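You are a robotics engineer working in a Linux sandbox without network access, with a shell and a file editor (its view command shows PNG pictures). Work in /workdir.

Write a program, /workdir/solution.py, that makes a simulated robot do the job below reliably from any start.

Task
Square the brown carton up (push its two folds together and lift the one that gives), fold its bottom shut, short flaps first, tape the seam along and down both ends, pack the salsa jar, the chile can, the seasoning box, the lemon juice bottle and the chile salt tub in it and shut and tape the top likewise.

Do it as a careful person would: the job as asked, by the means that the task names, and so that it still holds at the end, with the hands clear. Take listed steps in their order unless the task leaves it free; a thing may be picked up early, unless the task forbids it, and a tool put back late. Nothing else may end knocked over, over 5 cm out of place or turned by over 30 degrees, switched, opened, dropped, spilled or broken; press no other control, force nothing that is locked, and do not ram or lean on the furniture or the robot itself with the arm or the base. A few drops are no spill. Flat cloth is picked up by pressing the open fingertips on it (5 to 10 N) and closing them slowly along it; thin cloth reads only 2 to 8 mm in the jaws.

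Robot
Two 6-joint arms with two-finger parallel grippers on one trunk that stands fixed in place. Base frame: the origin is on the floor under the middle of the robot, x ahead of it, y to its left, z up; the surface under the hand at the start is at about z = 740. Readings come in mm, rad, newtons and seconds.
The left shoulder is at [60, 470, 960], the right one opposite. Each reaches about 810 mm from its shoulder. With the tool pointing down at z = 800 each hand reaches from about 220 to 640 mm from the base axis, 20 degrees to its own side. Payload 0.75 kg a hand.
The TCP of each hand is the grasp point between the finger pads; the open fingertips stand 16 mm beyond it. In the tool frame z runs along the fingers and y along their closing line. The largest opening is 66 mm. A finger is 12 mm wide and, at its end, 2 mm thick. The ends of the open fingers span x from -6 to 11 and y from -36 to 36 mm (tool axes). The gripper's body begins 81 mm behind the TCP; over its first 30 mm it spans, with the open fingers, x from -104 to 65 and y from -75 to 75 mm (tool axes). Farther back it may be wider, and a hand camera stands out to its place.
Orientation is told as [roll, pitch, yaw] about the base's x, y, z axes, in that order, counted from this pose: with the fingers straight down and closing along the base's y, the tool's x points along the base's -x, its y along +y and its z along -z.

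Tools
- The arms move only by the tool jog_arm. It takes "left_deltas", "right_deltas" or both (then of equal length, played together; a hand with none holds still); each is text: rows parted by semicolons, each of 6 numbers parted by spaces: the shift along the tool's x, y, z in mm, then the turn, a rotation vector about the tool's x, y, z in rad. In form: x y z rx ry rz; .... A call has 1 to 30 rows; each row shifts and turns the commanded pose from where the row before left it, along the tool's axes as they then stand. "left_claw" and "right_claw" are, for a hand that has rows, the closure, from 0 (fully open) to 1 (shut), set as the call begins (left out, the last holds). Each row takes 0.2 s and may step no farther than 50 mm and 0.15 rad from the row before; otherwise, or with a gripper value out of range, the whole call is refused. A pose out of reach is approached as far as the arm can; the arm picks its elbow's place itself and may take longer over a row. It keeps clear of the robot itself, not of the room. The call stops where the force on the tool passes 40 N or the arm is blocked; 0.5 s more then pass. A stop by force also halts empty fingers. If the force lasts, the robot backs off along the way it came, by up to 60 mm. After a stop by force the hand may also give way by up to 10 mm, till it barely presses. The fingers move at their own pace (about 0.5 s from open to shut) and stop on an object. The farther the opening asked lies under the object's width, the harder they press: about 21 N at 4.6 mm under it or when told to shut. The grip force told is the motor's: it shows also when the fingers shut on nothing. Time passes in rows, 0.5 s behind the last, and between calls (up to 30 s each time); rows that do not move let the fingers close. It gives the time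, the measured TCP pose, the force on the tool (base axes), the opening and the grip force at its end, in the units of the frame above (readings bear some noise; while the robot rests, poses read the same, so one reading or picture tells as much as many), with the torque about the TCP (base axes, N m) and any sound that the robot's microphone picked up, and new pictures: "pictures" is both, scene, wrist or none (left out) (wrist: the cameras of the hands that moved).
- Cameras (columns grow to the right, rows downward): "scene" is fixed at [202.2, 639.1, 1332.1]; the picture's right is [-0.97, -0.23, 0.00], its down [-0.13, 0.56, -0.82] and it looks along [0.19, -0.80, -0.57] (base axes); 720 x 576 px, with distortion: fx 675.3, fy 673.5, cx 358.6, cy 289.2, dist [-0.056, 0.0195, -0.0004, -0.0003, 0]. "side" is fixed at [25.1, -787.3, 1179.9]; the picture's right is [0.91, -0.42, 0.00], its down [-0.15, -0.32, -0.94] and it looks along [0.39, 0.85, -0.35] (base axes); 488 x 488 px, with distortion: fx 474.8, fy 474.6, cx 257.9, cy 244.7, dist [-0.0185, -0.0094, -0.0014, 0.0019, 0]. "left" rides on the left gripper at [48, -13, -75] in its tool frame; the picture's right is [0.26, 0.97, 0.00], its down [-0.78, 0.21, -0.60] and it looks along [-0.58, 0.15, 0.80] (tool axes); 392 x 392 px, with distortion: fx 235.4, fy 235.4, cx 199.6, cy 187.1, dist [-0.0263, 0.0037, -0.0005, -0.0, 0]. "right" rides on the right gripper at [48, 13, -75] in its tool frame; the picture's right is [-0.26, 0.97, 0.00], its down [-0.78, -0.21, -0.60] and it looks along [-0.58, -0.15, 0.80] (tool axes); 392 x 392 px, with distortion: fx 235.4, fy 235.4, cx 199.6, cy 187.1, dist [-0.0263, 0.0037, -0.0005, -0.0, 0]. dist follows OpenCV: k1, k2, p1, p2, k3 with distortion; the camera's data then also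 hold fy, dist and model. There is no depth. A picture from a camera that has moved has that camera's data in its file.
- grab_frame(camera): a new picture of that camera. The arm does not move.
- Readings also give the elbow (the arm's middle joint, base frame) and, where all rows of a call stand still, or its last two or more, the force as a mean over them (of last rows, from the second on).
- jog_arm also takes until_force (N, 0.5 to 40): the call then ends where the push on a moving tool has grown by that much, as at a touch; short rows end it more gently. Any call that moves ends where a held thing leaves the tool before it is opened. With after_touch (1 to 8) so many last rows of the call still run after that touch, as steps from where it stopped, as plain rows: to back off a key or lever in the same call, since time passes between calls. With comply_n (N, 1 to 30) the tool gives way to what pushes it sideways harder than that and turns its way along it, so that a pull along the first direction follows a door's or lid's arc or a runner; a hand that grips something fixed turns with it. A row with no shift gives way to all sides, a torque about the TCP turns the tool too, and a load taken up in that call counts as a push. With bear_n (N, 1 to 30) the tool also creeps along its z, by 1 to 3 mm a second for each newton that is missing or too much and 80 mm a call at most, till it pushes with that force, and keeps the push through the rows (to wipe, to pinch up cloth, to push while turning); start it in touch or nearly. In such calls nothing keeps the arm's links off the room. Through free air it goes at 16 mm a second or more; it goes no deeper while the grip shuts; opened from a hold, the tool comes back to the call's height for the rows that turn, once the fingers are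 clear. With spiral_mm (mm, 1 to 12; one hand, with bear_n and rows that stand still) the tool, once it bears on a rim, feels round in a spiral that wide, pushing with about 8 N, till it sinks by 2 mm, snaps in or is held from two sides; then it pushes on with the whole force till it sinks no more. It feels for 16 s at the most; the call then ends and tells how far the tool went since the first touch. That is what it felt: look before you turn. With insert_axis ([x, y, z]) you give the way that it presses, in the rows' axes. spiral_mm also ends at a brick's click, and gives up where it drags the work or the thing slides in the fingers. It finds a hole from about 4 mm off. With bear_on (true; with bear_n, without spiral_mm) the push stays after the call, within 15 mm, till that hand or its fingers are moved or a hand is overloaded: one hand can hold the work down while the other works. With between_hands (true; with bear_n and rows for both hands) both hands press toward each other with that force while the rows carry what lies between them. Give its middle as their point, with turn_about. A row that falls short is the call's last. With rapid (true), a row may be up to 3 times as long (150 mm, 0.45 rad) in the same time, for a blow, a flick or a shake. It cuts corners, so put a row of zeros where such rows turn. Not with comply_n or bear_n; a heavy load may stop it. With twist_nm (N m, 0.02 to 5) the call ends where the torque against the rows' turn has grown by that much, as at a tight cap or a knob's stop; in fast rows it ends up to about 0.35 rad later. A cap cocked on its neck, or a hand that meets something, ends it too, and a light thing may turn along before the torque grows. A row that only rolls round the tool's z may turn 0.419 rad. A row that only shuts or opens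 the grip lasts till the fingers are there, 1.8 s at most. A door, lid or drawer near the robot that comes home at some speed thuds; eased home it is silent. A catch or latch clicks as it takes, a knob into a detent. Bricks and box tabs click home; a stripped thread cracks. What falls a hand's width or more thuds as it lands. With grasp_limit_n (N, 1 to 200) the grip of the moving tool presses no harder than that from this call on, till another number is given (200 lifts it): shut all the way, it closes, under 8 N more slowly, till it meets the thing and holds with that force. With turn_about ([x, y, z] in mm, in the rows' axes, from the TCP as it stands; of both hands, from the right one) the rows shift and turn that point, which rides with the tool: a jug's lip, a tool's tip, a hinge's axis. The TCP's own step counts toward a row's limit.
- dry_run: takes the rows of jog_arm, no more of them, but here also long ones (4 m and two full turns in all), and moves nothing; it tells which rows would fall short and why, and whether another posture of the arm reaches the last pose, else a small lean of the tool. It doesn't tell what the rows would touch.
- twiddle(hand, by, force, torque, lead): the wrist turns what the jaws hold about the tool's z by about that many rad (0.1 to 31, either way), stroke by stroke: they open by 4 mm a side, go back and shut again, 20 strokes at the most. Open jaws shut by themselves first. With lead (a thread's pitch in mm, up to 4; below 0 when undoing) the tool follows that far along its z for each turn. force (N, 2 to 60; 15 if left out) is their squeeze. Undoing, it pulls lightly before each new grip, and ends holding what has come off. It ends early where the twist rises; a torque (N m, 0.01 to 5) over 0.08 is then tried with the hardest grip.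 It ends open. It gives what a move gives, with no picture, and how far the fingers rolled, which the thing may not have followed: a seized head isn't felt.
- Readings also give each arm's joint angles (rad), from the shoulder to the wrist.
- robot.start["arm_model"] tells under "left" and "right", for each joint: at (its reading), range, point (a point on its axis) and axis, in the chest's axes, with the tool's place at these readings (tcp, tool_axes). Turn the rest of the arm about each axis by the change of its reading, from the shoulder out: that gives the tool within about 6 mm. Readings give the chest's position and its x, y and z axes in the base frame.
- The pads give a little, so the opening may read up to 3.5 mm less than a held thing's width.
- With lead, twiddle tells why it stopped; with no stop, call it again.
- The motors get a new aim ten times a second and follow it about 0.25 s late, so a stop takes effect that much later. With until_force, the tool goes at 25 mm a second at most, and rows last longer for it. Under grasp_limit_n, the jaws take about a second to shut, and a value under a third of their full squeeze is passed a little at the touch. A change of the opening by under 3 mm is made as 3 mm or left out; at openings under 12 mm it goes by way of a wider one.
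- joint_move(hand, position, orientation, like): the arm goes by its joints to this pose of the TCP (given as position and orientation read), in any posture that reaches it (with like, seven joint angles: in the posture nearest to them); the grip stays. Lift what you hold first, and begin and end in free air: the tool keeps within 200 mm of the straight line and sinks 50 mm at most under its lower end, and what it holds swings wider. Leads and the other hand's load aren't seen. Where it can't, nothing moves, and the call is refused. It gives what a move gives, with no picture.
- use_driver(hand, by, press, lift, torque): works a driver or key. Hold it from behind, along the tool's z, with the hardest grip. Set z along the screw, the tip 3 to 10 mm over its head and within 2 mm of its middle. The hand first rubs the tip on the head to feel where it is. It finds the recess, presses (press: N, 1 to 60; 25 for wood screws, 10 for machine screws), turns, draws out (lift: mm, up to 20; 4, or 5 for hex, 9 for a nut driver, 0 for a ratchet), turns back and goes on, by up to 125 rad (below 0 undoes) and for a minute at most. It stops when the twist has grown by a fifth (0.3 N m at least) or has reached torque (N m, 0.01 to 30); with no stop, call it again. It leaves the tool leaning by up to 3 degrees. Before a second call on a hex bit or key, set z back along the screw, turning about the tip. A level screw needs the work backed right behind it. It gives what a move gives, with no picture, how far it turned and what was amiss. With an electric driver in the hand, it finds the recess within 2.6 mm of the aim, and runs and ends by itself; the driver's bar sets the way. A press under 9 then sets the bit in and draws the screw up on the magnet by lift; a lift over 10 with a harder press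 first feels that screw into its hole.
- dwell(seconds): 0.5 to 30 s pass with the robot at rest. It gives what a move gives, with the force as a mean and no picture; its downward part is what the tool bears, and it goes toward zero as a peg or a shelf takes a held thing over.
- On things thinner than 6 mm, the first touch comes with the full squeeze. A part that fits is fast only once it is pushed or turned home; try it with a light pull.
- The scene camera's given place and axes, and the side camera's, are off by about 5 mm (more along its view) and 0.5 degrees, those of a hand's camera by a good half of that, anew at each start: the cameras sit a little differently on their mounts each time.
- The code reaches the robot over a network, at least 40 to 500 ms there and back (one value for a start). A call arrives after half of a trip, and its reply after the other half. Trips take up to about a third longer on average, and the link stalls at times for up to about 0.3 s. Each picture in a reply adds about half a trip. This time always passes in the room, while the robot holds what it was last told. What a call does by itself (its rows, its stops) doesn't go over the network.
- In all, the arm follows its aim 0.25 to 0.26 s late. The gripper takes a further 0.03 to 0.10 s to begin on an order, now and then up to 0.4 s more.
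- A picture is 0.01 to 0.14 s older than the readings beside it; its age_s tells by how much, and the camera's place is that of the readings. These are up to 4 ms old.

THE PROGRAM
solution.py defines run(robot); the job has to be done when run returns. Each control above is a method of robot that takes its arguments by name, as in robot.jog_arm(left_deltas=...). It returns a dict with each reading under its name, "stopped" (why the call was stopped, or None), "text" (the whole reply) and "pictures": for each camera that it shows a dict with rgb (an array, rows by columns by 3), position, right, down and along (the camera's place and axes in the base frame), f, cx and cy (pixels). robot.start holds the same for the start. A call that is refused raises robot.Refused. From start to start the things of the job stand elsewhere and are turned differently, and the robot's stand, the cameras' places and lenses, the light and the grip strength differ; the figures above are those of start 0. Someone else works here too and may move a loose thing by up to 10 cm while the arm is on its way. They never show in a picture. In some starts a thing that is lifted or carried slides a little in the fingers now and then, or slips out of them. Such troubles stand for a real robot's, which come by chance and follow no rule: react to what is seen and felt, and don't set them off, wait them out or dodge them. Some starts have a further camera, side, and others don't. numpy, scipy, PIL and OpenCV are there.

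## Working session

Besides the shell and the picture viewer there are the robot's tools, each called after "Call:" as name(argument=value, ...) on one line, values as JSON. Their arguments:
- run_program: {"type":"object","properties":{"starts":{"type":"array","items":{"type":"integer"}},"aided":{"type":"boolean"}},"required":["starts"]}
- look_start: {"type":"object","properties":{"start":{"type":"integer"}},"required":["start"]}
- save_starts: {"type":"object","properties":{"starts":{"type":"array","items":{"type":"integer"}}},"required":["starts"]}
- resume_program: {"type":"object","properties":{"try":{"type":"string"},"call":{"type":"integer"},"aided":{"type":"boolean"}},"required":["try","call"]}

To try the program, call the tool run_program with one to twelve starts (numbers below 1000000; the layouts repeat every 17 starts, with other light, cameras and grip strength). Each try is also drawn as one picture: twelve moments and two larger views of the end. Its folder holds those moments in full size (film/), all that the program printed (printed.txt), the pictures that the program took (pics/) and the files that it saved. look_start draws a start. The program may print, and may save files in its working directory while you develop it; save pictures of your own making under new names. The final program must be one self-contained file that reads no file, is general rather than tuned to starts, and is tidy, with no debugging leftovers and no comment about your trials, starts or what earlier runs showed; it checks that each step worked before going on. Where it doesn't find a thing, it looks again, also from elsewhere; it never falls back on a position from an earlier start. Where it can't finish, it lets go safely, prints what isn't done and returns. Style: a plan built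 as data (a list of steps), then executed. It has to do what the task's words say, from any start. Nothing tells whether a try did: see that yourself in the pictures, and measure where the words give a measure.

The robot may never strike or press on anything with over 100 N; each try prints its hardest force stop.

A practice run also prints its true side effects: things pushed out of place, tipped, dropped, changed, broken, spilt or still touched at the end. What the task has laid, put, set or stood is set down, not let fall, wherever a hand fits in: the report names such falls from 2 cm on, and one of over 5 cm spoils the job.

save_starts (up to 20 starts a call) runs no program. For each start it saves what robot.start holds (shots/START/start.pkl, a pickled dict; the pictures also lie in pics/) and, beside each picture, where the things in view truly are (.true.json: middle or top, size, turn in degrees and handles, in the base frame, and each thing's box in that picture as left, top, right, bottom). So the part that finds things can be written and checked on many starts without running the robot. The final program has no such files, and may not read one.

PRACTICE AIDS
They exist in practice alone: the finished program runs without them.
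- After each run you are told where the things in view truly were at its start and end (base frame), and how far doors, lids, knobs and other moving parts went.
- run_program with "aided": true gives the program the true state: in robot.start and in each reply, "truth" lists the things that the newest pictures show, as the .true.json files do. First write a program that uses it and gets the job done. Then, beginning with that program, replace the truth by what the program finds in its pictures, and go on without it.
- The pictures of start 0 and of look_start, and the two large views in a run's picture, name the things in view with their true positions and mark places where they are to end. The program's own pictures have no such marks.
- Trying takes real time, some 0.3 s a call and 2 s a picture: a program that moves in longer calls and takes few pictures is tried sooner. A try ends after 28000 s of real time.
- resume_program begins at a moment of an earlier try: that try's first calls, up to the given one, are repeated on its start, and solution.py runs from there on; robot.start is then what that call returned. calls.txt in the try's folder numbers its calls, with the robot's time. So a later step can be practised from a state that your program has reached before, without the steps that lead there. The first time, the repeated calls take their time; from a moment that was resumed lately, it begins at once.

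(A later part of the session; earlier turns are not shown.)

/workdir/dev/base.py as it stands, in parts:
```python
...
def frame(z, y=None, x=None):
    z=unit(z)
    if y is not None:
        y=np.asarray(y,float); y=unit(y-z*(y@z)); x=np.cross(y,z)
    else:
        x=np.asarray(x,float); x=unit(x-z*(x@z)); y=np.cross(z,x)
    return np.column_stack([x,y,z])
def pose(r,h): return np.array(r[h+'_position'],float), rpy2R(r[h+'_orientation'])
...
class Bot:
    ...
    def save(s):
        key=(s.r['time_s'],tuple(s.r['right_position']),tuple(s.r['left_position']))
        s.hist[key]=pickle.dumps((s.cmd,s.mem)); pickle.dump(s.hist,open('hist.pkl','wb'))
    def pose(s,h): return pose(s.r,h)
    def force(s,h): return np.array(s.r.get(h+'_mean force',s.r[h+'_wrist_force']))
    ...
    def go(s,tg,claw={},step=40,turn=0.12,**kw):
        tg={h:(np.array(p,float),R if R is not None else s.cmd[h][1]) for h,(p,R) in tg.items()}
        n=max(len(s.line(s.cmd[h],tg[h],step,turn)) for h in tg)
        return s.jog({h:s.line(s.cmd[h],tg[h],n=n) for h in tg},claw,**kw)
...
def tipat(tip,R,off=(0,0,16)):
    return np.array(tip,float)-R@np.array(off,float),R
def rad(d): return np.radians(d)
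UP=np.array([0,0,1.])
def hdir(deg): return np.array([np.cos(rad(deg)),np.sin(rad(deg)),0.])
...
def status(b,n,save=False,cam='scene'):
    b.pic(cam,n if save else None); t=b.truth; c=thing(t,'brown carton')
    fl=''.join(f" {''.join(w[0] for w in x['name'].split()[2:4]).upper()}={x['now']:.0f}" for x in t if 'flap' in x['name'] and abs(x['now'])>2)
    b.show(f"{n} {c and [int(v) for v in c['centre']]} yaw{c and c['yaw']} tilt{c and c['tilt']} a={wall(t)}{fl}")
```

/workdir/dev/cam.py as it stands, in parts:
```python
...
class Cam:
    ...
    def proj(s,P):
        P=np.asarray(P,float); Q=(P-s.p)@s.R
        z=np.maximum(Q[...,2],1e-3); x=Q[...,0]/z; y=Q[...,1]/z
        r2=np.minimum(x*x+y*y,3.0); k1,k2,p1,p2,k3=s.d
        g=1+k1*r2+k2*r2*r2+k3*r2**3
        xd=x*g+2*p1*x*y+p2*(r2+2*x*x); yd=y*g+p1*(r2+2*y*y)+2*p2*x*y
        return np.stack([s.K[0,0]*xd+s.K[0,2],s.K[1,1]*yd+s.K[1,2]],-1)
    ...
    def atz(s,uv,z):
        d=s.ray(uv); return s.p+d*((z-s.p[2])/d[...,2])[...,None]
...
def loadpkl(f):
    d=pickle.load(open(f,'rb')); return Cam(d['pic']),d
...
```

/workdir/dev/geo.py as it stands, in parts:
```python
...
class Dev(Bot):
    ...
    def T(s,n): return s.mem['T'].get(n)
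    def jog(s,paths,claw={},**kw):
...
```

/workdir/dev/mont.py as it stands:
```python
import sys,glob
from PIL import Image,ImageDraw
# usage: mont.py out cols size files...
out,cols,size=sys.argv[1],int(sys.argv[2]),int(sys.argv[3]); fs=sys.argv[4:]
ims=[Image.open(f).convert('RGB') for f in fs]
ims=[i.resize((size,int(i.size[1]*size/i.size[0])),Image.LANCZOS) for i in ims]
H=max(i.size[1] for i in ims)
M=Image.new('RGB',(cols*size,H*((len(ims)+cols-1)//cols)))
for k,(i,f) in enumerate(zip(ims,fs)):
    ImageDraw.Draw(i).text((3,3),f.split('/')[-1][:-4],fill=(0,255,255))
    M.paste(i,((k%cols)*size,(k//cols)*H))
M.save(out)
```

Call:
resume_program(try="017_start7", call=20, aided=true)

```text
start 7: the program ran to its end; ended at 63 s after 22 calls; force stops 0; side effects: none; picture: runs/020_start7/film.png
truly, at the start (base frame, mm): brown carton middle [315.0, 75.0, 742.0], turned -90.0 degrees; salsa jar middle [417.0, 287.0, 778.0], turned 28.0 degrees; brown carton inside top [268.0, 75.0, 813.0], turned -90.0 degrees; chile can middle [499.0, 32.0, 770.0], turned 83.0 degrees; seasoning box middle [526.0, 219.0, 779.0], turned 67.0 degrees; lemon juice bottle middle [474.0, -83.0, 782.0], turned -48.0 degrees; chile salt tub middle [490.0, -160.0, 781.0], turned -90.0 degrees; brown carton back wall middle [315.0, -65.0, 751.0], turned to 178.0 degrees (shut 90.0, open 0.0); brown carton back top flap middle [404.0, -65.0, 751.0], turned to 0.0 degrees (shut 90.0, open 0.0); brown carton back bottom flap middle [226.0, -65.0, 751.0], turned to 0.0 degrees (shut 90.0, open 0.0); red tape gun middle [356.0, -283.0, 769.0], turned 5.0 degrees; brown carton front top flap middle [404.0, 75.0, 742.0], turned to 0.0 degrees (shut 90.0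, open 0.0); brown carton left wall middle [315.0, 110.0, 748.0], turned to 2.0 degrees (shut 90.0, open 0.0); brown carton left top flap middle [400.0, 110.0, 748.0], turned to 0.0 degrees (shut 90.0, open 0.0); brown carton front bottom flap middle [226.0, 75.0, 742.0], turned to 0.0 degrees (shut 90.0, open 0.0); brown carton left bottom flap middle [230.0, 110.0, 748.0], turned to 0.0 degrees (shut 90.0, open 0.0)
truly, at the end (base frame, mm): brown carton middle [305.0, 91.0, 742.0], turned -89.0 degrees; salsa jar middle [510.0, 338.0, 778.0], turned 28.0 degrees; brown carton inside top [258.0, 90.0, 813.0], turned -89.0 degrees; chile can middle [499.0, 32.0, 770.0], turned 83.0 degrees; seasoning box middle [526.0, 219.0, 779.0], turned 67.0 degrees; lemon juice bottle middle [474.0, -83.0, 782.0], turned -48.0 degrees; chile salt tub middle [492.0, -160.0, 781.0], turned -90.0 degrees; brown carton right top flap middle [392.0, -83.0, 744.0], turned to -0.0 degrees (shut 90.0, open 0.0); red tape gun middle [356.0, -283.0, 769.0], turned 5.0 degrees; brown carton back top flap middle [396.0, -48.0, 751.0], turned to 0.0 degrees (shut 90.0, open 0.0); brown carton right wall middle [307.0, -84.0, 744.0], turned to 2.0 degrees (shut 90.0, open 0.0); brown carton back wall middle [307.0, -49.0, 751.0], turned to 178.0 degrees (shut 90.0, open 0.0); brown carton left top flap middle [389.0, 127.0, 748.0], turned to 0.0 degrees (shut 90.0, open 0.0); brown carton back bottom flap middle [218.0, -50.0, 751.0], turned to 0.0 degrees (shut 90.0, open 0.0); brown carton front top flap middle [394.0, 92.0, 742.0], turned to 0.0 degrees (shut 90.0, open 0.0); brown carton left wall middle [305.0, 126.0, 748.0], turned to 2.0 degrees (shut 90.0, open 0.0)
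truly, parts that move: brown carton back wall turns from 90 (shut) to 0 (open) degrees: 178 at the start, 178 to 178 on the way, 178 at the end; brown carton back top flap turns from 90 (shut) to 0 (open) degrees: 0 at the start, 0 to 0 on the way, 0 at the end; brown carton back bottom flap turns from 90 (shut) to 0 (open) degrees: 0 at the start, 0 to 0 on the way, 0 at the end; brown carton front top flap turns from 90 (shut) to 0 (open) degrees: 0 at the start, 0 to 0 on the way, 0 at the end; brown carton left wall turns from 90 (shut) to 0 (open) degrees: 2 at the start, 2 to 2 on the way, 2 at the end; brown carton left top flap turns from 90 (shut) to 0 (open) degrees: 0 at the start, 0 to 0 on the way, 0 at the end; brown carton front bottom flap turns from 90 (shut) to 0 (open) degrees: 0 at the start, 0 to 0 on the way, 0 at the end; brown carton left bottom flap turns from 90 (shut) to 0 (open) degrees: 0 at the start, 0 to 0 on the way, 0 at the end
s [305, 91, 742] yaw-89.0 tilt0 a=2.0 t=28.8 | l p=[301.  96. 824.] d=[ 1. -2. 13.] F=[ 1. -1. -6.] g=65.9 | r p=[343. -75. 975.] d=[-0. -0. -0.] F=[0. 0. 0.] g=65.9
```

```bash
cd /workdir; python3 dev/mont.py pics/m.png 3 600 runs/020_start7/{a,b,c,d,e}.png
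```

```text
(no output)
```

View /workdir/pics/m.png

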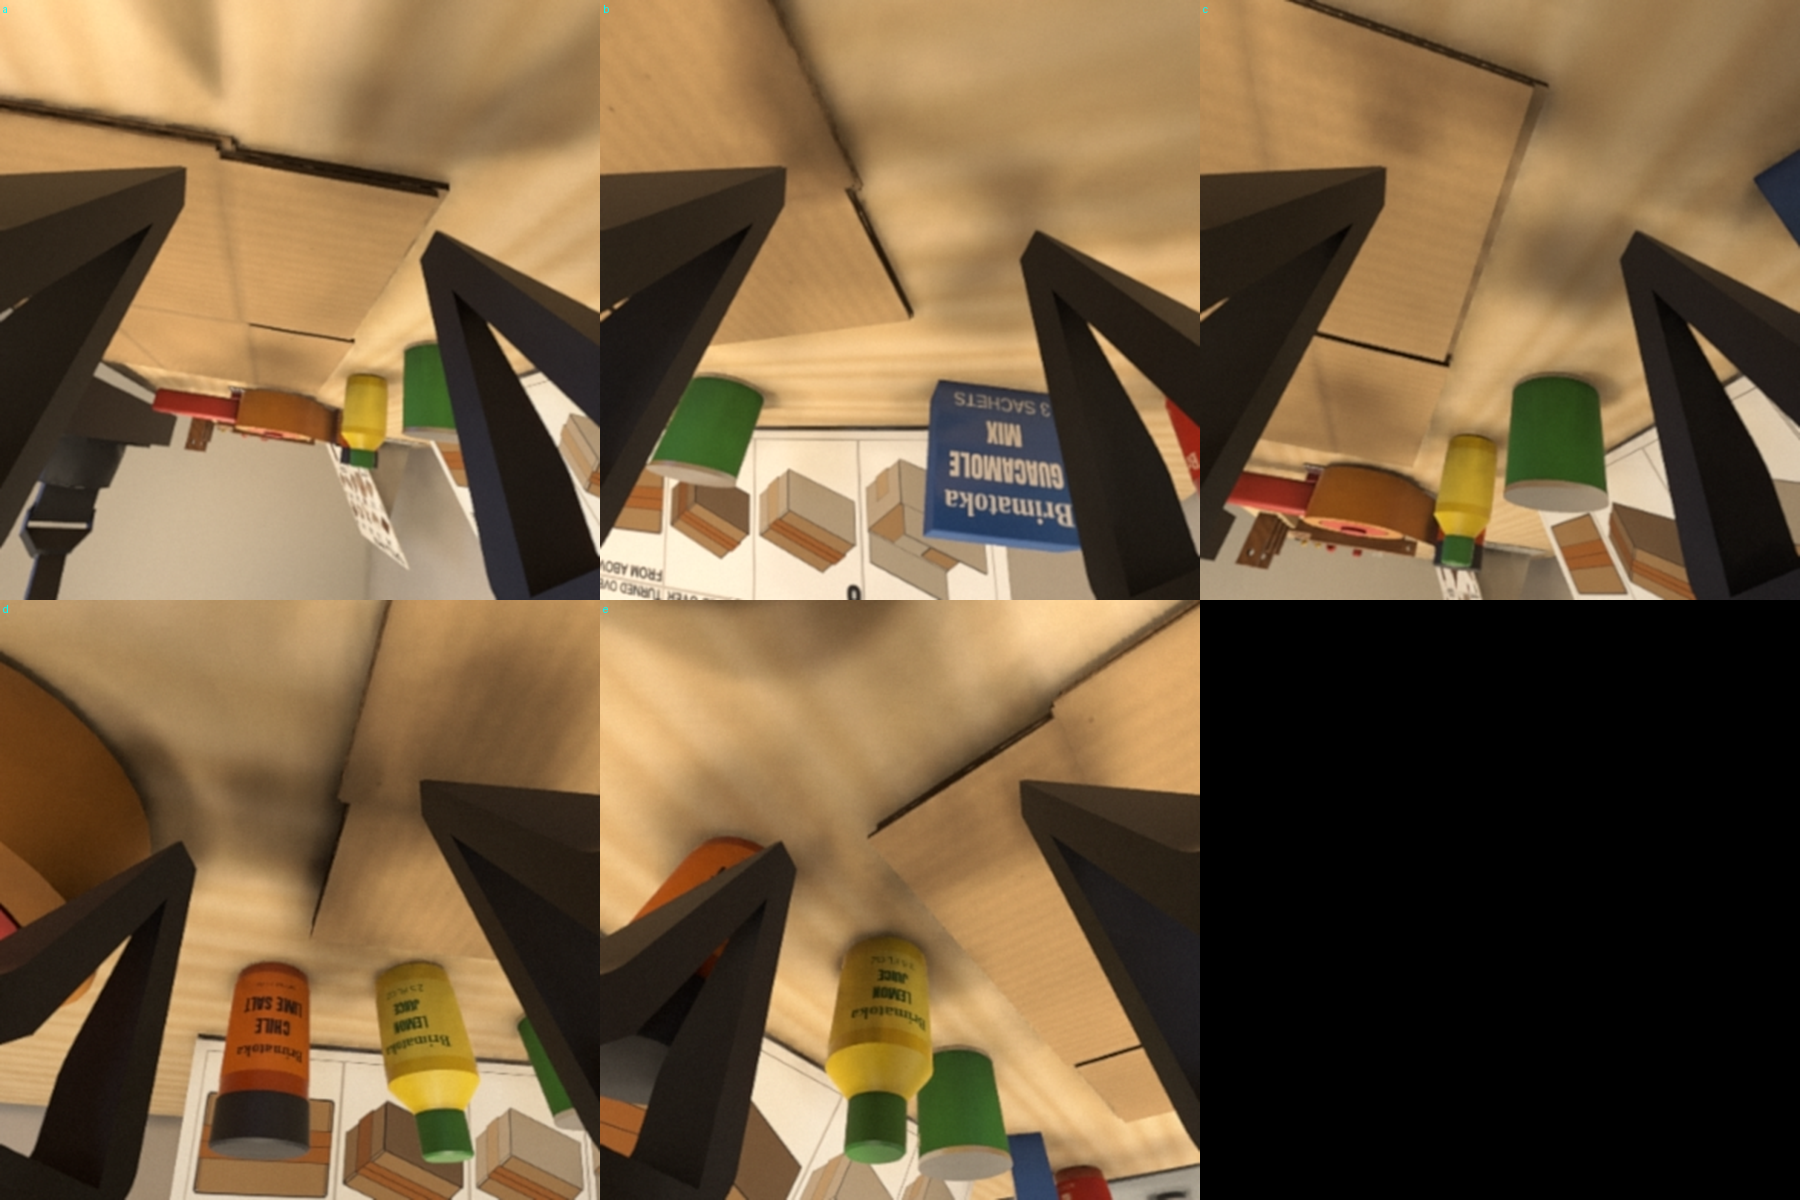

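```bash
cd /workdir; python3 - <<'EOF'
from PIL import Image
import numpy as np
def crop(n,c,w,out):
    im=Image.open(f'runs/020_start7/{n}.png').crop((c[0]-w,c[1]-w,c[0]+w,c[1]+w)).rotate(180).resize((500,500),Image.BICUBIC)
    a=np.array(im)/255.; Image.fromarray((a**0.6*255).astype('uint8')).save(f'pics/t_{out}.png')
crop('a',(148,97),25,'1'); crop('a',(280,124),25,'2'); crop('c',(218,60),25,'3'); crop('b',(166,124),25,'4'); crop('e',(296,73),25,'5'); crop('c',(160,232),25,'6')
import sys; sys.path.insert(0,'dev')
from cam import *
c,d=loadpkl('runs/020_start7/c.pkl')
print(c.p, c.atz([1548/600*392-784,86/600*392],744), c.atz([1534/600*392-784,87/600*392],748))
EOF
python3 dev/mont.py pics/m.png 3 500 pics/t_{1,2,3,4,5,6}.png
```

```text
[413.6 227.4 846.9] [428.13912995 198.05073014 744.        ] [424.25603705 198.020314   748.        ]
```

View /workdir/pics/m.png

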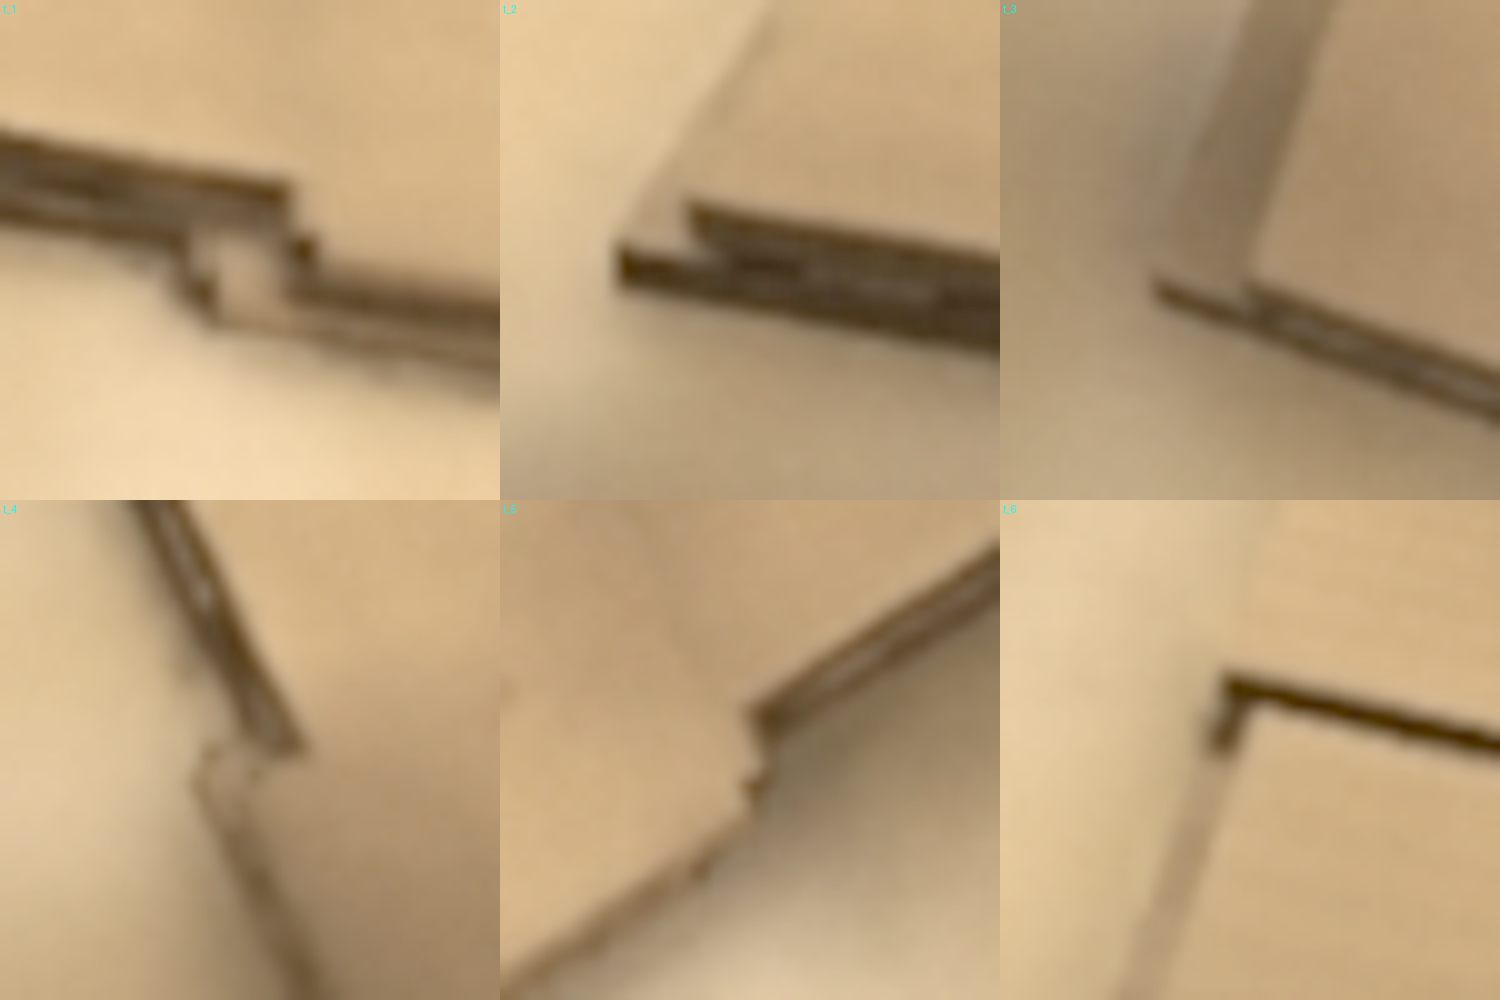

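```bash
cd /workdir; cat > solution.py <<'EOF'
import sys; sys.path.insert(0,'/workdir/dev')
from geo import *
def run(robot):
    b=Dev(robot)
    st=lambda n,s=False: status(b,n,s)
    st('s'); c=b.T('brown carton'); C=np.array(c['centre']); C[2]=740; u=hdir(c['yaw']); v=np.cross(UP,u)
    LF=C-105*u-10*v; RF=C+245*u-10*v
    def RR(lean): return frame(-u*np.sin(rad(lean))-UP*np.cos(rad(lean)),x=-v)
    RL=RR(-22); Rr=RR(42)
    b.go({'left':tipat(LF-15*u+50*UP,RL),'right':tipat(RF+12*u+50*UP,Rr)},{'left':1,'right':1})
    b.go({'left':tipat(LF-12*u-2*UP,RL),'right':tipat(RF+10*u-1*UP,Rr)},step=10); st('a')
    b.go({'left':tipat(LF+2*u-1*UP,RL),'right':tipat(RF-4*u+3*UP,Rr)},step=5); st('b')
    b.go({'left':tipat(LF+8*u+0*UP,RL),'right':tipat(RF-12*u+12*UP,Rr)},step=5); st('c',True)
    for F in (15,22,30):
        r=b.jog({h:[b.cmd[h]]*10 for h in b.cmd},between_hands=True,bear_n=F); st(f'F{F}',True)
        if F==15: print(r['text'][:700])
    for k in range(3):
        r=b.go({'left':b.cmd['left'],'right':(b.cmd['right'][0]+8*UP,None)},step=2,between_hands=True,bear_n=30); st(f'L{k}',True)
EOF
```

```text
(no output)
```

Call:
resume_program(try="017_start7", call=20, aided=true)

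```text
start 7: the program ran to its end; ended at 58 s after 20 calls; force stops 1, the hardest at 40 N; side effects: none; picture: runs/021_start7/film.png
truly, at the start (base frame, mm): brown carton middle [315.0, 75.0, 742.0], turned -90.0 degrees; salsa jar middle [417.0, 287.0, 778.0], turned 28.0 degrees; brown carton inside top [268.0, 75.0, 813.0], turned -90.0 degrees; chile can middle [499.0, 32.0, 770.0], turned 83.0 degrees; seasoning box middle [526.0, 219.0, 779.0], turned 67.0 degrees; lemon juice bottle middle [474.0, -83.0, 782.0], turned -48.0 degrees; chile salt tub middle [490.0, -160.0, 781.0], turned -90.0 degrees; brown carton back wall middle [315.0, -65.0, 751.0], turned to 178.0 degrees (shut 90.0, open 0.0); brown carton back top flap middle [404.0, -65.0, 751.0], turned to 0.0 degrees (shut 90.0, open 0.0); brown carton back bottom flap middle [226.0, -65.0, 751.0], turned to 0.0 degrees (shut 90.0, open 0.0); red tape gun middle [356.0, -283.0, 769.0], turned 5.0 degrees; brown carton front top flap middle [404.0, 75.0, 742.0], turned to 0.0 degrees (shut 90.0, open 0.0); brown carton left wall middle [315.0, 110.0, 748.0], turned to 2.0 degrees (shut 90.0, open 0.0); brown carton left top flap middle [400.0, 110.0, 748.0], turned to 0.0 degrees (shut 90.0, open 0.0); brown carton front bottom flap middle [226.0, 75.0, 742.0], turned to 0.0 degrees (shut 90.0, open 0.0); brown carton left bottom flap middle [230.0, 110.0, 748.0], turned to 0.0 degrees (shut 90.0, open 0.0)
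truly, at the end (base frame, mm): brown carton middle [344.0, -4.0, 742.0], turned -93.0 degrees; salsa jar middle [510.0, 338.0, 778.0], turned 28.0 degrees; brown carton inside top [297.0, -1.0, 813.0], turned -93.0 degrees; chile can middle [499.0, 32.0, 770.0], turned 83.0 degrees; seasoning box middle [526.0, 219.0, 779.0], turned 67.0 degrees; lemon juice bottle middle [485.0, -84.0, 782.0], turned -45.0 degrees; chile salt tub middle [490.0, -160.0, 781.0], turned -90.0 degrees; brown carton left wall middle [346.0, 31.0, 748.0], turned to 2.0 degrees (shut 90.0, open 0.0); brown carton left bottom flap middle [261.0, 36.0, 748.0], turned to 0.0 degrees (shut 90.0, open 0.0); brown carton front bottom flap middle [255.0, 1.0, 742.0], turned to 0.1 degrees (shut 90.0, open 0.0); brown carton left top flap middle [431.0, 26.0, 748.0], turned to 0.0 degrees (shut 90.0, open 0.0); brown carton front top flap middle [433.0, -10.0, 742.0], turned to 0.0 degrees (shut 90.0, open 0.0); brown carton back wall middle [336.0, -144.0, 751.0], turned to 178.0 degrees (shut 90.0, open 0.0); brown carton back bottom flap middle [247.0, -139.0, 751.0], turned to 0.0 degrees (shut 90.0, open 0.0); brown carton back top flap middle [424.0, -149.0, 751.0], turned to -0.0 degrees (shut 90.0, open 0.0); carton leaflet middle [669.0, 5.0, 873.0], turned -90.0 degrees
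truly, parts that move: brown carton back wall turns from 90 (shut) to 0 (open) degrees: 178 at the start, 178 to 178 on the way, 178 at the end; brown carton back top flap turns from 90 (shut) to 0 (open) degrees: 0 at the start, 0 to 0 on the way, -0 at the end; brown carton back bottom flap turns from 90 (shut) to 0 (open) degrees: 0 at the start, 0 to 0 on the way, 0 at the end; brown carton front top flap turns from 90 (shut) to 0 (open) degrees: 0 at the start, 0 to 0 on the way, 0 at the end; brown carton left wall turns from 90 (shut) to 0 (open) degrees: 2 at the start, 2 to 2 on the way, 2 at the end; brown carton left top flap turns from 90 (shut) to 0 (open) degrees: 0 at the start, 0 to 0 on the way, 0 at the end; brown carton front bottom flap turns from 90 (shut) to 0 (open) degrees: 0 at the start, 0 to 0.1 on the way, 0.1 at the end; brown carton left bottom flap turns from 90 (shut) to 0 (open) degrees: 0 at the start, 0 to 0 on the way, 0 at the end
 'mount'): -3}
a [305, 91, 744] yaw-89.0 tilt1 a=2.0 t=34.2 | l p=[296. 211. 758.] d=[-3.  2. -5.] F=[ 2. -0.  5.] g=0.0 | r p=[ 300. -175.  755.] d=[-1.  0. -4.] F=[-3. -3.  6.] g=0.0
  COLL right {('roll', 'mount'): -2}
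b [306, 89, 742] yaw-90.0 tilt0 a=2.0 t=36.3 | l p=[295. 202. 757.] d=[-2. -2. -3.] F=[-5.  7.  5.] g=0.0 | r p=[ 299. -162.  757.] d=[ 0.  1. -3.] F=[-4. -4.  0.] g=0.0
c [306, 82, 743] yaw-89.0 tilt0 a=2.0 t=38.4 | l p=[295. 195. 757.] d=[-1. -1. -3.] F=[-4.  6.  4.] g=0.0 | r p=[ 296. -155.  760.] d=[3. 2. 4.] F=[ 0. -1. -8.] g=0.0
F15 [309, 25, 742] yaw-88.0 tilt0 a=2.0 t=42.1 | l p=[296. 136. 758.] d=[-3. 58. -3.] F=[-5.  6.  4.] g=0.0 | r p=[299. -94. 766.] d=[  0. -59.  -2.] F=[-3. -4.  3.] g=0.0
time_s: 42.1
left_position: [296.0, 136.3, 758.3]
left_orientation: [-0.382, -0.005, 0.024]
left_wrist_force: [-4.7, 5.8, 3.8]
left_mean force: [-5.08, 5.66, 3.7]
left_ft_torque: [-0.06, -0.18, 0.12]
left_finger_gap: 0.0
left_gripper_force: 25.3
left_joint angles: [0.838, 0.48, 0.0, 2.108, 0.778, 0.351, 0.15]
left_elbow: [188.1, 327.9, 1199.0]
right_position: [298.8, -93.9, 765.8]
right_orientation: [0.74, -0.004, 0.014]
right_wrist_force: [-5.5, -4.5, 4.4]
right_mean force: [-3.39, -4.44, 2.87]
right_ft_torque: [0.22, 0.14, 0.05]
right_finger_gap: 0.0
right_gripper_force: 25.3
right_joint angles: [0.787, 0.559, 0.0, 2.129, 1.778, 0.513, -0.887]
right_elbow: [208.1, -322.0, 1183.0]
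left join
F22 [312, -3, 742] yaw-87.0 tilt0 a=2.0 t=45.8 | l p=[300.  77. 761.] d=[ -7. 117.  -7.] F=[-5.  9.  6.] g=0.0 | r p=[298. -35. 762.] d=[   1. -118.    2.] F=[-5. -6.  5.] g=0.0
  STOP stopped in row 10 (left hand): the force on the tool passed its limit at 40 N (the readings are from after the stop) (hand on the other arm); the commanded pose is now the measured one
F30 [333, -10, 742] yaw-89.0 tilt0 a=2.0 t=49.7 | l p=[326.  46. 763.] d=[0. 0. 0.] F=[-6. 16.  9.] g=0.0 | r p=[323.  -4. 763.] d=[0. 0. 0.] F=[ -6. -14.   8.] g=0.0
L0 [344, -5, 742] yaw-93.0 tilt0 a=2.0 t=52.1 | l p=[343.  50. 762.] d=[-17.  -4.   0.] F=[-10.  26.   4.] g=0.0 | r p=[344.  -1. 764.] d=[-21.  -3.   7.] F=[ -7. -25.   9.] g=0.0
L1 [344, -4, 742] yaw-93.0 tilt0 a=2.0 t=54.5 | l p=[344.  52. 762.] d=[-18.  -6.   0.] F=[-3. 18. -3.] g=0.0 | r p=[345.  -1. 764.] d=[-22.  -3.  15.] F=[ -2. -15.   1.] g=0.0
L2 [344, -4, 742] yaw-93.0 tilt0 a=2.0 t=57.0 | l p=[342.  54. 763.] d=[-16.  -8.  -0.] F=[ 1. 12. -9.] g=0.0 | r p=[344.  -1. 765.] d=[-21.  -3.  22.] F=[ 5. -6. -8.] g=0.0
```

```bash
cd /workdir; ls runs/021_start7/pics | head -20 | tr '\n' ' '; python3 - <<'EOF'
import sys; sys.path.insert(0,'dev')
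from cam import *; from base import *
import glob
fs=sorted(glob.glob('runs/021_start7/pics/*scene*.png'))
c,d=loadpkl('runs/021_start7/c.pkl')
for k,f in enumerate(fs[1:4]):
    Image.open(f).crop((200,160,360,300)).resize((640,560),Image.BICUBIC).save(f'pics/t_{k}.png')
p,R=pose(d['r'],'right'); print((c.proj(p+16*R[:,2])-[200,160])*4)
EOF
python3 dev/mont.py pics/m.png 3 640 pics/t_{0,1,2}.png
```

```text
027_scene.json 027_scene.png 031_scene.json 031_scene.png 033_scene.json 033_scene.png 035_scene.json 035_scene.png 037_scene.json 037_scene.png 039_scene.json 039_scene.png 041_scene.json 041_scene.png 043_scene.json 043_scene.png 045_scene.json 045_scene.png 047_scene.json 047_scene.png [378.52 385.78]
```

View /workdir/pics/m.png

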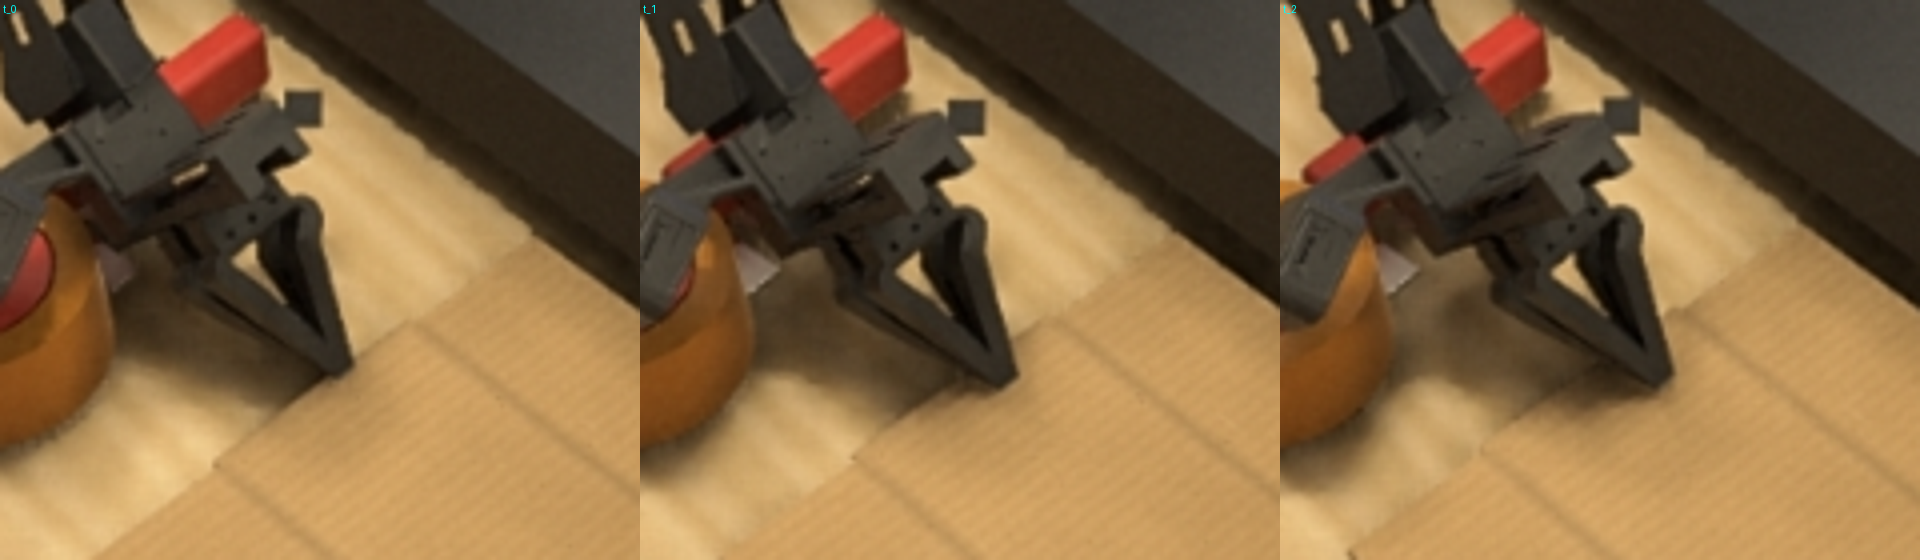

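```bash
cd /workdir; cat > solution.py <<'EOF'
import sys; sys.path.insert(0,'/workdir/dev')
from geo import *
def run(robot):
    b=Dev(robot)
    st=lambda n,s=False: status(b,n,s)
    st('s'); c=b.T('brown carton'); C=np.array(c['centre']); C[2]=740; u=hdir(c['yaw']); v=np.cross(UP,u)
    LF=C-105*u-20*v; RF=C+245*u-20*v
    def RR(lean): return frame(-u*np.sin(rad(lean))-UP*np.cos(rad(lean)),x=-v)
    RL=RR(-22); Rr=RR(38)
    b.go({'left':tipat(LF-25*u+50*UP,RL),'right':tipat(RF+24*u+50*UP,Rr)},{'left':1,'right':1})
    b.go({'left':tipat(LF-22*u-10*UP,RL),'right':tipat(RF+22*u-12*UP,Rr)},step=10); st('a')
    b.go({'left':tipat(LF-6*u-1*UP,RL),'right':tipat(RF-8*u-1*UP,Rr)},step=5); st('b',True)
    b.go({'left':tipat(LF+0*u+0*UP,RL),'right':tipat(RF-16*u+3*UP,Rr)},step=5); st('c',True)
    for F in (12,20,28):
        r=b.jog({h:[b.cmd[h]]*4 for h in b.cmd},between_hands=True,bear_n=F); st(f'F{F}',True)
        if abs(b.pose('left')[0][1]-b.pose('right')[0][1])<330: return
    for k in range(3):
        r=b.go({'left':b.cmd['left'],'right':(b.cmd['right'][0]+8*UP,None)},step=2,between_hands=True,bear_n=28); st(f'L{k}',True)
    print(r['text'][-500:])
EOF
```

```text
(no output)
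```

Call:
resume_program(try="017_start7", call=20, aided=true)

```text
start 7: the program ran to its end; ended at 54 s after 20 calls; force stops 4, the hardest at 44 N; side effects: kit carton is still touched; kit carton right is still touched; kit carton left is still touched; picture: runs/022_start7/film.png
truly, at the start (base frame, mm): brown carton middle [315.0, 75.0, 742.0], turned -90.0 degrees; salsa jar middle [417.0, 287.0, 778.0], turned 28.0 degrees; brown carton inside top [268.0, 75.0, 813.0], turned -90.0 degrees; chile can middle [499.0, 32.0, 770.0], turned 83.0 degrees; seasoning box middle [526.0, 219.0, 779.0], turned 67.0 degrees; lemon juice bottle middle [474.0, -83.0, 782.0], turned -48.0 degrees; chile salt tub middle [490.0, -160.0, 781.0], turned -90.0 degrees; brown carton back wall middle [315.0, -65.0, 751.0], turned to 178.0 degrees (shut 90.0, open 0.0); brown carton back top flap middle [404.0, -65.0, 751.0], turned to 0.0 degrees (shut 90.0, open 0.0); brown carton back bottom flap middle [226.0, -65.0, 751.0], turned to 0.0 degrees (shut 90.0, open 0.0); red tape gun middle [356.0, -283.0, 769.0], turned 5.0 degrees; brown carton front top flap middle [404.0, 75.0, 742.0], turned to 0.0 degrees (shut 90.0, open 0.0); brown carton left wall middle [315.0, 110.0, 748.0], turned to 2.0 degrees (shut 90.0, open 0.0); brown carton left top flap middle [400.0, 110.0, 748.0], turned to 0.0 degrees (shut 90.0, open 0.0); brown carton front bottom flap middle [226.0, 75.0, 742.0], turned to 0.0 degrees (shut 90.0, open 0.0); brown carton left bottom flap middle [230.0, 110.0, 748.0], turned to 0.0 degrees (shut 90.0, open 0.0)
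truly, at the end (base frame, mm): brown carton middle [325.0, 102.0, 742.0], turned -91.0 degrees; salsa jar middle [510.0, 338.0, 778.0], turned 28.0 degrees; brown carton inside top [278.0, 103.0, 814.0], turned -91.0 degrees; chile can middle [499.0, 32.0, 770.0], turned 83.0 degrees; seasoning box middle [526.0, 219.0, 779.0], turned 67.0 degrees; lemon juice bottle middle [474.0, -83.0, 782.0], turned -48.0 degrees; chile salt tub middle [490.0, -160.0, 781.0], turned -90.0 degrees; brown carton left wall middle [326.0, 137.0, 748.0], turned to 2.0 degrees (shut 90.0, open 0.0); brown carton right wall middle [321.0, -73.0, 744.0], turned to 2.0 degrees (shut 90.0, open 0.0); brown carton right bottom flap middle [236.0, -71.0, 744.0], turned to -0.0 degrees (shut 90.0, open 0.0); brown carton left bottom flap middle [241.0, 139.0, 748.0], turned to 0.0 degrees (shut 90.0, open 0.0); brown carton back wall middle [322.0, -38.0, 751.0], turned to 178.0 degrees (shut 90.0, open 0.0); brown carton left top flap middle [411.0, 136.0, 748.0], turned to 0.0 degrees (shut 90.0, open 0.0); brown carton back bottom flap middle [233.0, -36.0, 751.0], turned to 0.0 degrees (shut 90.0, open 0.0); brown carton front bottom flap middle [236.0, 104.0, 742.0], turned to 0.0 degrees (shut 90.0, open 0.0); red tape gun middle [356.0, -283.0, 769.0], turned 5.0 degrees
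truly, parts that move: brown carton back wall turns from 90 (shut) to 0 (open) degrees: 178 at the start, 178 to 178 on the way, 178 at the end; brown carton back top flap turns from 90 (shut) to 0 (open) degrees: 0 at the start, 0 to 0 on the way, 0 at the end; brown carton back bottom flap turns from 90 (shut) to 0 (open) degrees: 0 at the start, 0 to 0 on the way, 0 at the end; brown carton front top flap turns from 90 (shut) to 0 (open) degrees: 0 at the start, 0 to 0.1 on the way, 0.1 at the end; brown carton left wall turns from 90 (shut) to 0 (open) degrees: 2 at the start, 2 to 2 on the way, 2 at the end; brown carton left top flap turns from 90 (shut) to 0 (open) degrees: 0 at the start, 0 to 0 on the way, 0 at the end; brown carton front bottom flap turns from 90 (shut) to 0 (open) degrees: 0 at the start, 0 to 0 on the way, 0 at the end; brown carton left bottom flap turns from 90 (shut) to 0 (open) degrees: 0 at the start, 0 to 0 on the way, 0 at the end
| l p=[286. 216. 754.] d=[-3. -8.  0.] F=[-5. 13.  5.] g=0.0 | r p=[ 293. -166.  748.] d=[-4.  9.  3.] F=[ -4. -11.   2.] g=0.0
c [310, 102, 742] yaw-89.0 tilt0 a=2.0 t=38.5 | l p=[289. 215. 754.] d=[ -6. -14.   1.] F=[-7. 19.  9.] g=0.0 | r p=[ 296. -166.  748.] d=[-7. 17.  7.] F=[ -4. -17.   1.] g=0.0
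F12 [310, 102, 742] yaw-89.0 tilt0 a=2.0 t=40.9 | l p=[289. 215. 754.] d=[ -6. -13.   1.] F=[-6. 18.  7.] g=0.0 | r p=[ 296. -166.  749.] d=[-7. 17.  7.] F=[ -2. -16.   1.] g=0.0
F20 [311, 103, 742] yaw-89.0 tilt0 a=2.0 t=43.4 | l p=[291. 215. 753.] d=[ -8. -13.   2.] F=[-9. 25. 13.] g=0.0 | r p=[ 298. -165.  749.] d=[-8. 17.  7.] F=[ -6. -25.   8.] g=0.0
  STOP stopped in row 4 (left hand): the force on the tool passed its limit at 40 N (the readings are from after the stop); the commanded pose is now the measured one
F28 [314, 103, 742] yaw-89.0 tilt0 a=2.0 t=45.7 | l p=[293. 215. 753.] d=[0. 0. 0.] F=[-11.  30.  17.] g=0.0 | r p=[ 300. -165.  749.] d=[0. 0. 0.] F=[ -9. -31.  14.] g=0.0
  STOP stopped in row 4 (left hand): the force on the tool passed its limit at 44 N (the readings are from after the stop); the commanded pose is now the measured one
L0 [318, 102, 742] yaw-90.0 tilt0 a=2.0 t=48.3 | l p=[298. 215. 753.] d=[0. 0. 0.] F=[3. 1. 2.] g=0.0 | r p=[ 302. -165.  749.] d=[0. 0. 0.] F=[ 3. -2.  1.] g=0.0
  STOP stopped in row 4 (left hand): the force on the tool passed its limit at 42 N (the readings are from after the stop); the commanded pose is now the measured one
L1 [322, 103, 742] yaw-91.0 tilt0 a=2.0 t=50.9 | l p=[303. 215. 754.] d=[0. 0. 0.] F=[ 1. -1.  1.] g=0.0 | r p=[ 304. -164.  750.] d=[0. 0. 0.] F=[ 2. -0.  2.] g=0.0
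  STOP stopped in row 4 (left hand): the force on the tool passed its limit at 42 N (the readings are from after the stop); the commanded pose is now the measured one
L2 [325, 102, 742] yaw-91.0 tilt0 a=2.0 t=53.5 | l p=[308. 214. 754.] d=[0. 0. 0.] F=[ 3. -0.  1.] g=0.0 | r p=[ 305. -162.  751.] d=[0. 0. 0.] F=[ 1. -2.  5.] g=0.0
 2.238, 1.564, 0.449, -0.73]
right_elbow: [213.9, -346.0, 1193.1]
left joints allow a turn about the tool's z of: [2.967, -2.967]
right joints allow a turn about the tool's z of: [3.665, -2.269]
chest position: [0.0, -0.2, 960.1]
chest axes: [[1.0, 0.0, 0.0001], [0.0, 1.0, 0.0001], [-0.0001, 0.0, 1.0]]
stops so far: 4, the hardest at 44 N
stopped in row 4 (left hand): the force on the tool passed its limit at 42 N (the readings are from after the stop); the commanded pose is now the measured one
```

```bash
cd /workdir; grep -n "" runs/022_start7/calls.txt | sed -n 21,36p | cut -d: -f2 | tr '\n' ';'; cat > solution.py <<'EOF'
import sys; sys.path.insert(0,'/workdir/dev')
from geo import *
def run(robot):
    b=Dev(robot)
    st=lambda n,s=False: status(b,n,s)
    st('s')
    for k in range(8):
        d=np.clip(27+b.force('right')[1],-3,5)*0.5
        b.go({'left':(b.cmd['left'][0]+[0,-d,0.5],None),'right':(b.cmd['right'][0]+[0,d,7],None)},step=3); st(f'L{k}',True)
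EOF
```

```text
21 29.1 s grab_frame;22 31.4 s jog_arm;23 33.7 s jog_arm;24 34.1 s grab_frame;25 36.5 s jog_arm;26 36.9 s grab_frame;27 38.5 s jog_arm;28 38.9 s grab_frame;29 40.9 s jog_arm;30 41.4 s grab_frame;31 43.4 s jog_arm;32 43.8 s grab_frame;33 45.7 s jog_arm;34 46.1 s grab_frame;35 48.3 s jog_arm;36 48.6 s grab_frame;
```

Call:
resume_program(try="022_start7", call=31, aided=true)

```text
start 7: the program ran to its end; ended at 62 s after 17 calls; force stops 0; side effects: kit carton is still touched; kit carton right is still touched; kit carton left is still touched; picture: runs/023_start7/film.png
truly, at the start (base frame, mm): brown carton middle [315.0, 75.0, 742.0], turned -90.0 degrees; salsa jar middle [417.0, 287.0, 778.0], turned 28.0 degrees; brown carton inside top [268.0, 75.0, 813.0], turned -90.0 degrees; chile can middle [499.0, 32.0, 770.0], turned 83.0 degrees; seasoning box middle [526.0, 219.0, 779.0], turned 67.0 degrees; lemon juice bottle middle [474.0, -83.0, 782.0], turned -48.0 degrees; chile salt tub middle [490.0, -160.0, 781.0], turned -90.0 degrees; brown carton back wall middle [315.0, -65.0, 751.0], turned to 178.0 degrees (shut 90.0, open 0.0); brown carton back top flap middle [404.0, -65.0, 751.0], turned to 0.0 degrees (shut 90.0, open 0.0); brown carton back bottom flap middle [226.0, -65.0, 751.0], turned to 0.0 degrees (shut 90.0, open 0.0); red tape gun middle [356.0, -283.0, 769.0], turned 5.0 degrees; brown carton front top flap middle [404.0, 75.0, 742.0], turned to 0.0 degrees (shut 90.0, open 0.0); brown carton left wall middle [315.0, 110.0, 748.0], turned to 2.0 degrees (shut 90.0, open 0.0); brown carton left top flap middle [400.0, 110.0, 748.0], turned to 0.0 degrees (shut 90.0, open 0.0); brown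 carton front bottom flap middle [226.0, 75.0, 742.0], turned to 0.0 degrees (shut 90.0, open 0.0); brown carton left bottom flap middle [230.0, 110.0, 748.0], turned to 0.0 degrees (shut 90.0, open 0.0)
truly, at the end (base frame, mm): brown carton middle [319.0, 100.0, 754.0], turned -89.0 degrees; salsa jar middle [510.0, 338.0, 778.0], turned 28.0 degrees; brown carton inside top [271.0, 107.0, 825.0], turned -89.0 degrees; chile can middle [499.0, 32.0, 770.0], turned 83.0 degrees; seasoning box middle [526.0, 219.0, 779.0], turned 67.0 degrees; lemon juice bottle middle [474.0, -83.0, 782.0], turned -48.0 degrees; chile salt tub middle [490.0, -160.0, 781.0], turned -90.0 degrees; brown carton left wall middle [318.0, 135.0, 756.0], turned to 2.0 degrees (shut 90.0, open 0.0); brown carton right wall middle [320.0, -74.0, 777.0], turned to 2.0 degrees (shut 90.0, open 0.0); brown carton left bottom flap middle [233.0, 134.0, 756.0], turned to 0.0 degrees (shut 90.0, open 0.0); brown carton right bottom flap middle [236.0, -75.0, 777.0], turned to -0.0 degrees (shut 90.0, open 0.0); brown carton back wall middle [320.0, -38.0, 779.0], turned to 178.0 degrees (shut 90.0, open 0.0); brown carton left top flap middle [403.0, 136.0, 756.0], turned to 0.0 degrees (shut 90.0, open 0.0); brown carton front bottom flap middle [230.0, 99.0, 754.0], turned to 0.0 degrees (shut 90.0, open 0.0); brown carton back bottom flap middle [231.0, -39.0, 779.0], turned to 0.0 degrees (shut 90.0, open 0.0); red tape gun middle [356.0, -283.0, 769.0], turned 5.0 degrees
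truly, parts that move: brown carton back wall turns from 90 (shut) to 0 (open) degrees: 178 at the start, 178 to 178 on the way, 178 at the end; brown carton back top flap turns from 90 (shut) to 0 (open) degrees: 0 at the start, 0 to 0 on the way, 0 at the end; brown carton back bottom flap turns from 90 (shut) to 0 (open) degrees: 0 at the start, 0 to 0 on the way, 0 at the end; brown carton front top flap turns from 90 (shut) to 0 (open) degrees: 0 at the start, 0 to 0.1 on the way, 0.1 at the end; brown carton left wall turns from 90 (shut) to 0 (open) degrees: 2 at the start, 2 to 2 on the way, 2 at the end; brown carton left top flap turns from 90 (shut) to 0 (open) degrees: 0 at the start, 0 to 0 on the way, 0 at the end; brown carton front bottom flap turns from 90 (shut) to 0 (open) degrees: 0 at the start, 0 to 0 on the way, 0 at the end; brown carton left bottom flap turns from 90 (shut) to 0 (open) degrees: 0 at the start, 0 to 0 on the way, 0 at the end
s [311, 103, 742] yaw-89.0 tilt0 a=2.0 t=43.4 | l p=[291. 215. 753.] d=[ -8. -13.   2.] F=[-9. 25. 13.] g=0.0 | r p=[ 298. -165.  749.] d=[-8. 17.  7.] F=[ -6. -25.   8.] g=0.0
L0 [313, 102, 742] yaw-90.0 tilt0 a=2.0 t=45.5 | l p=[292. 214. 753.] d=[ -9. -14.   2.] F=[-10.  28.  14.] g=0.0 | r p=[ 298. -165.  749.] d=[-9. 18. 13.] F=[  2. -20.  -4.] g=0.0
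L1 [314, 100, 742] yaw-90.0 tilt0 a=2.0 t=47.8 | l p=[294. 213. 753.] d=[-11. -15.   3.] F=[-8. 26. 10.] g=0.0 | r p=[ 300. -166.  751.] d=[-11.  21.  19.] F=[  1. -21. -10.] g=0.0
L2 [315, 100, 744] yaw-90.0 tilt1 a=2.0 t=50.0 | l p=[295. 212. 753.] d=[-12. -17.   3.] F=[-8. 28. 10.] g=0.0 | r p=[ 301. -166.  757.] d=[-12.  23.  20.] F=[  2. -21. -11.] g=0.0
L3 [316, 100, 746] yaw-90.0 tilt2 a=2.0 t=52.2 | l p=[296. 212. 753.] d=[-13. -19.   4.] F=[-9. 33. 17.] g=0.0 | r p=[ 303. -166.  763.] d=[-14.  26.  20.] F=[  2. -24.  -9.] g=0.0
L4 [317, 99, 747] yaw-90.0 tilt3 a=2.0 t=54.4 | l p=[297. 211. 753.] d=[-14. -20.   4.] F=[-8. 32. 12.] g=0.0 | r p=[ 304. -165.  770.] d=[-15.  27.  20.] F=[  1. -24.  -8.] g=0.0
L5 [318, 99, 749] yaw-90.0 tilt4 a=2.0 t=56.8 | l p=[298. 211. 753.] d=[-15. -21.   5.] F=[-9. 32. 14.] g=0.0 | r p=[ 306. -164.  777.] d=[-16.  27.  21.] F=[  2. -26.  -8.] g=0.0
L6 [318, 100, 752] yaw-89.0 tilt5 a=2.0 t=59.1 | l p=[298. 211. 753.] d=[-15. -22.   5.] F=[-7. 32. 11.] g=0.0 | r p=[ 307. -163.  786.] d=[-17.  27.  19.] F=[  2. -26.  -7.] g=0.0
L7 [319, 100, 754] yaw-89.0 tilt7 a=2.0 t=61.3 | l p=[298. 211. 753.] d=[-15. -22.   6.] F=[-9. 32. 12.] g=0.0 | r p=[ 308. -162.  793.] d=[-18.  26.  19.] F=[  1. -26.  -6.] g=0.0
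```

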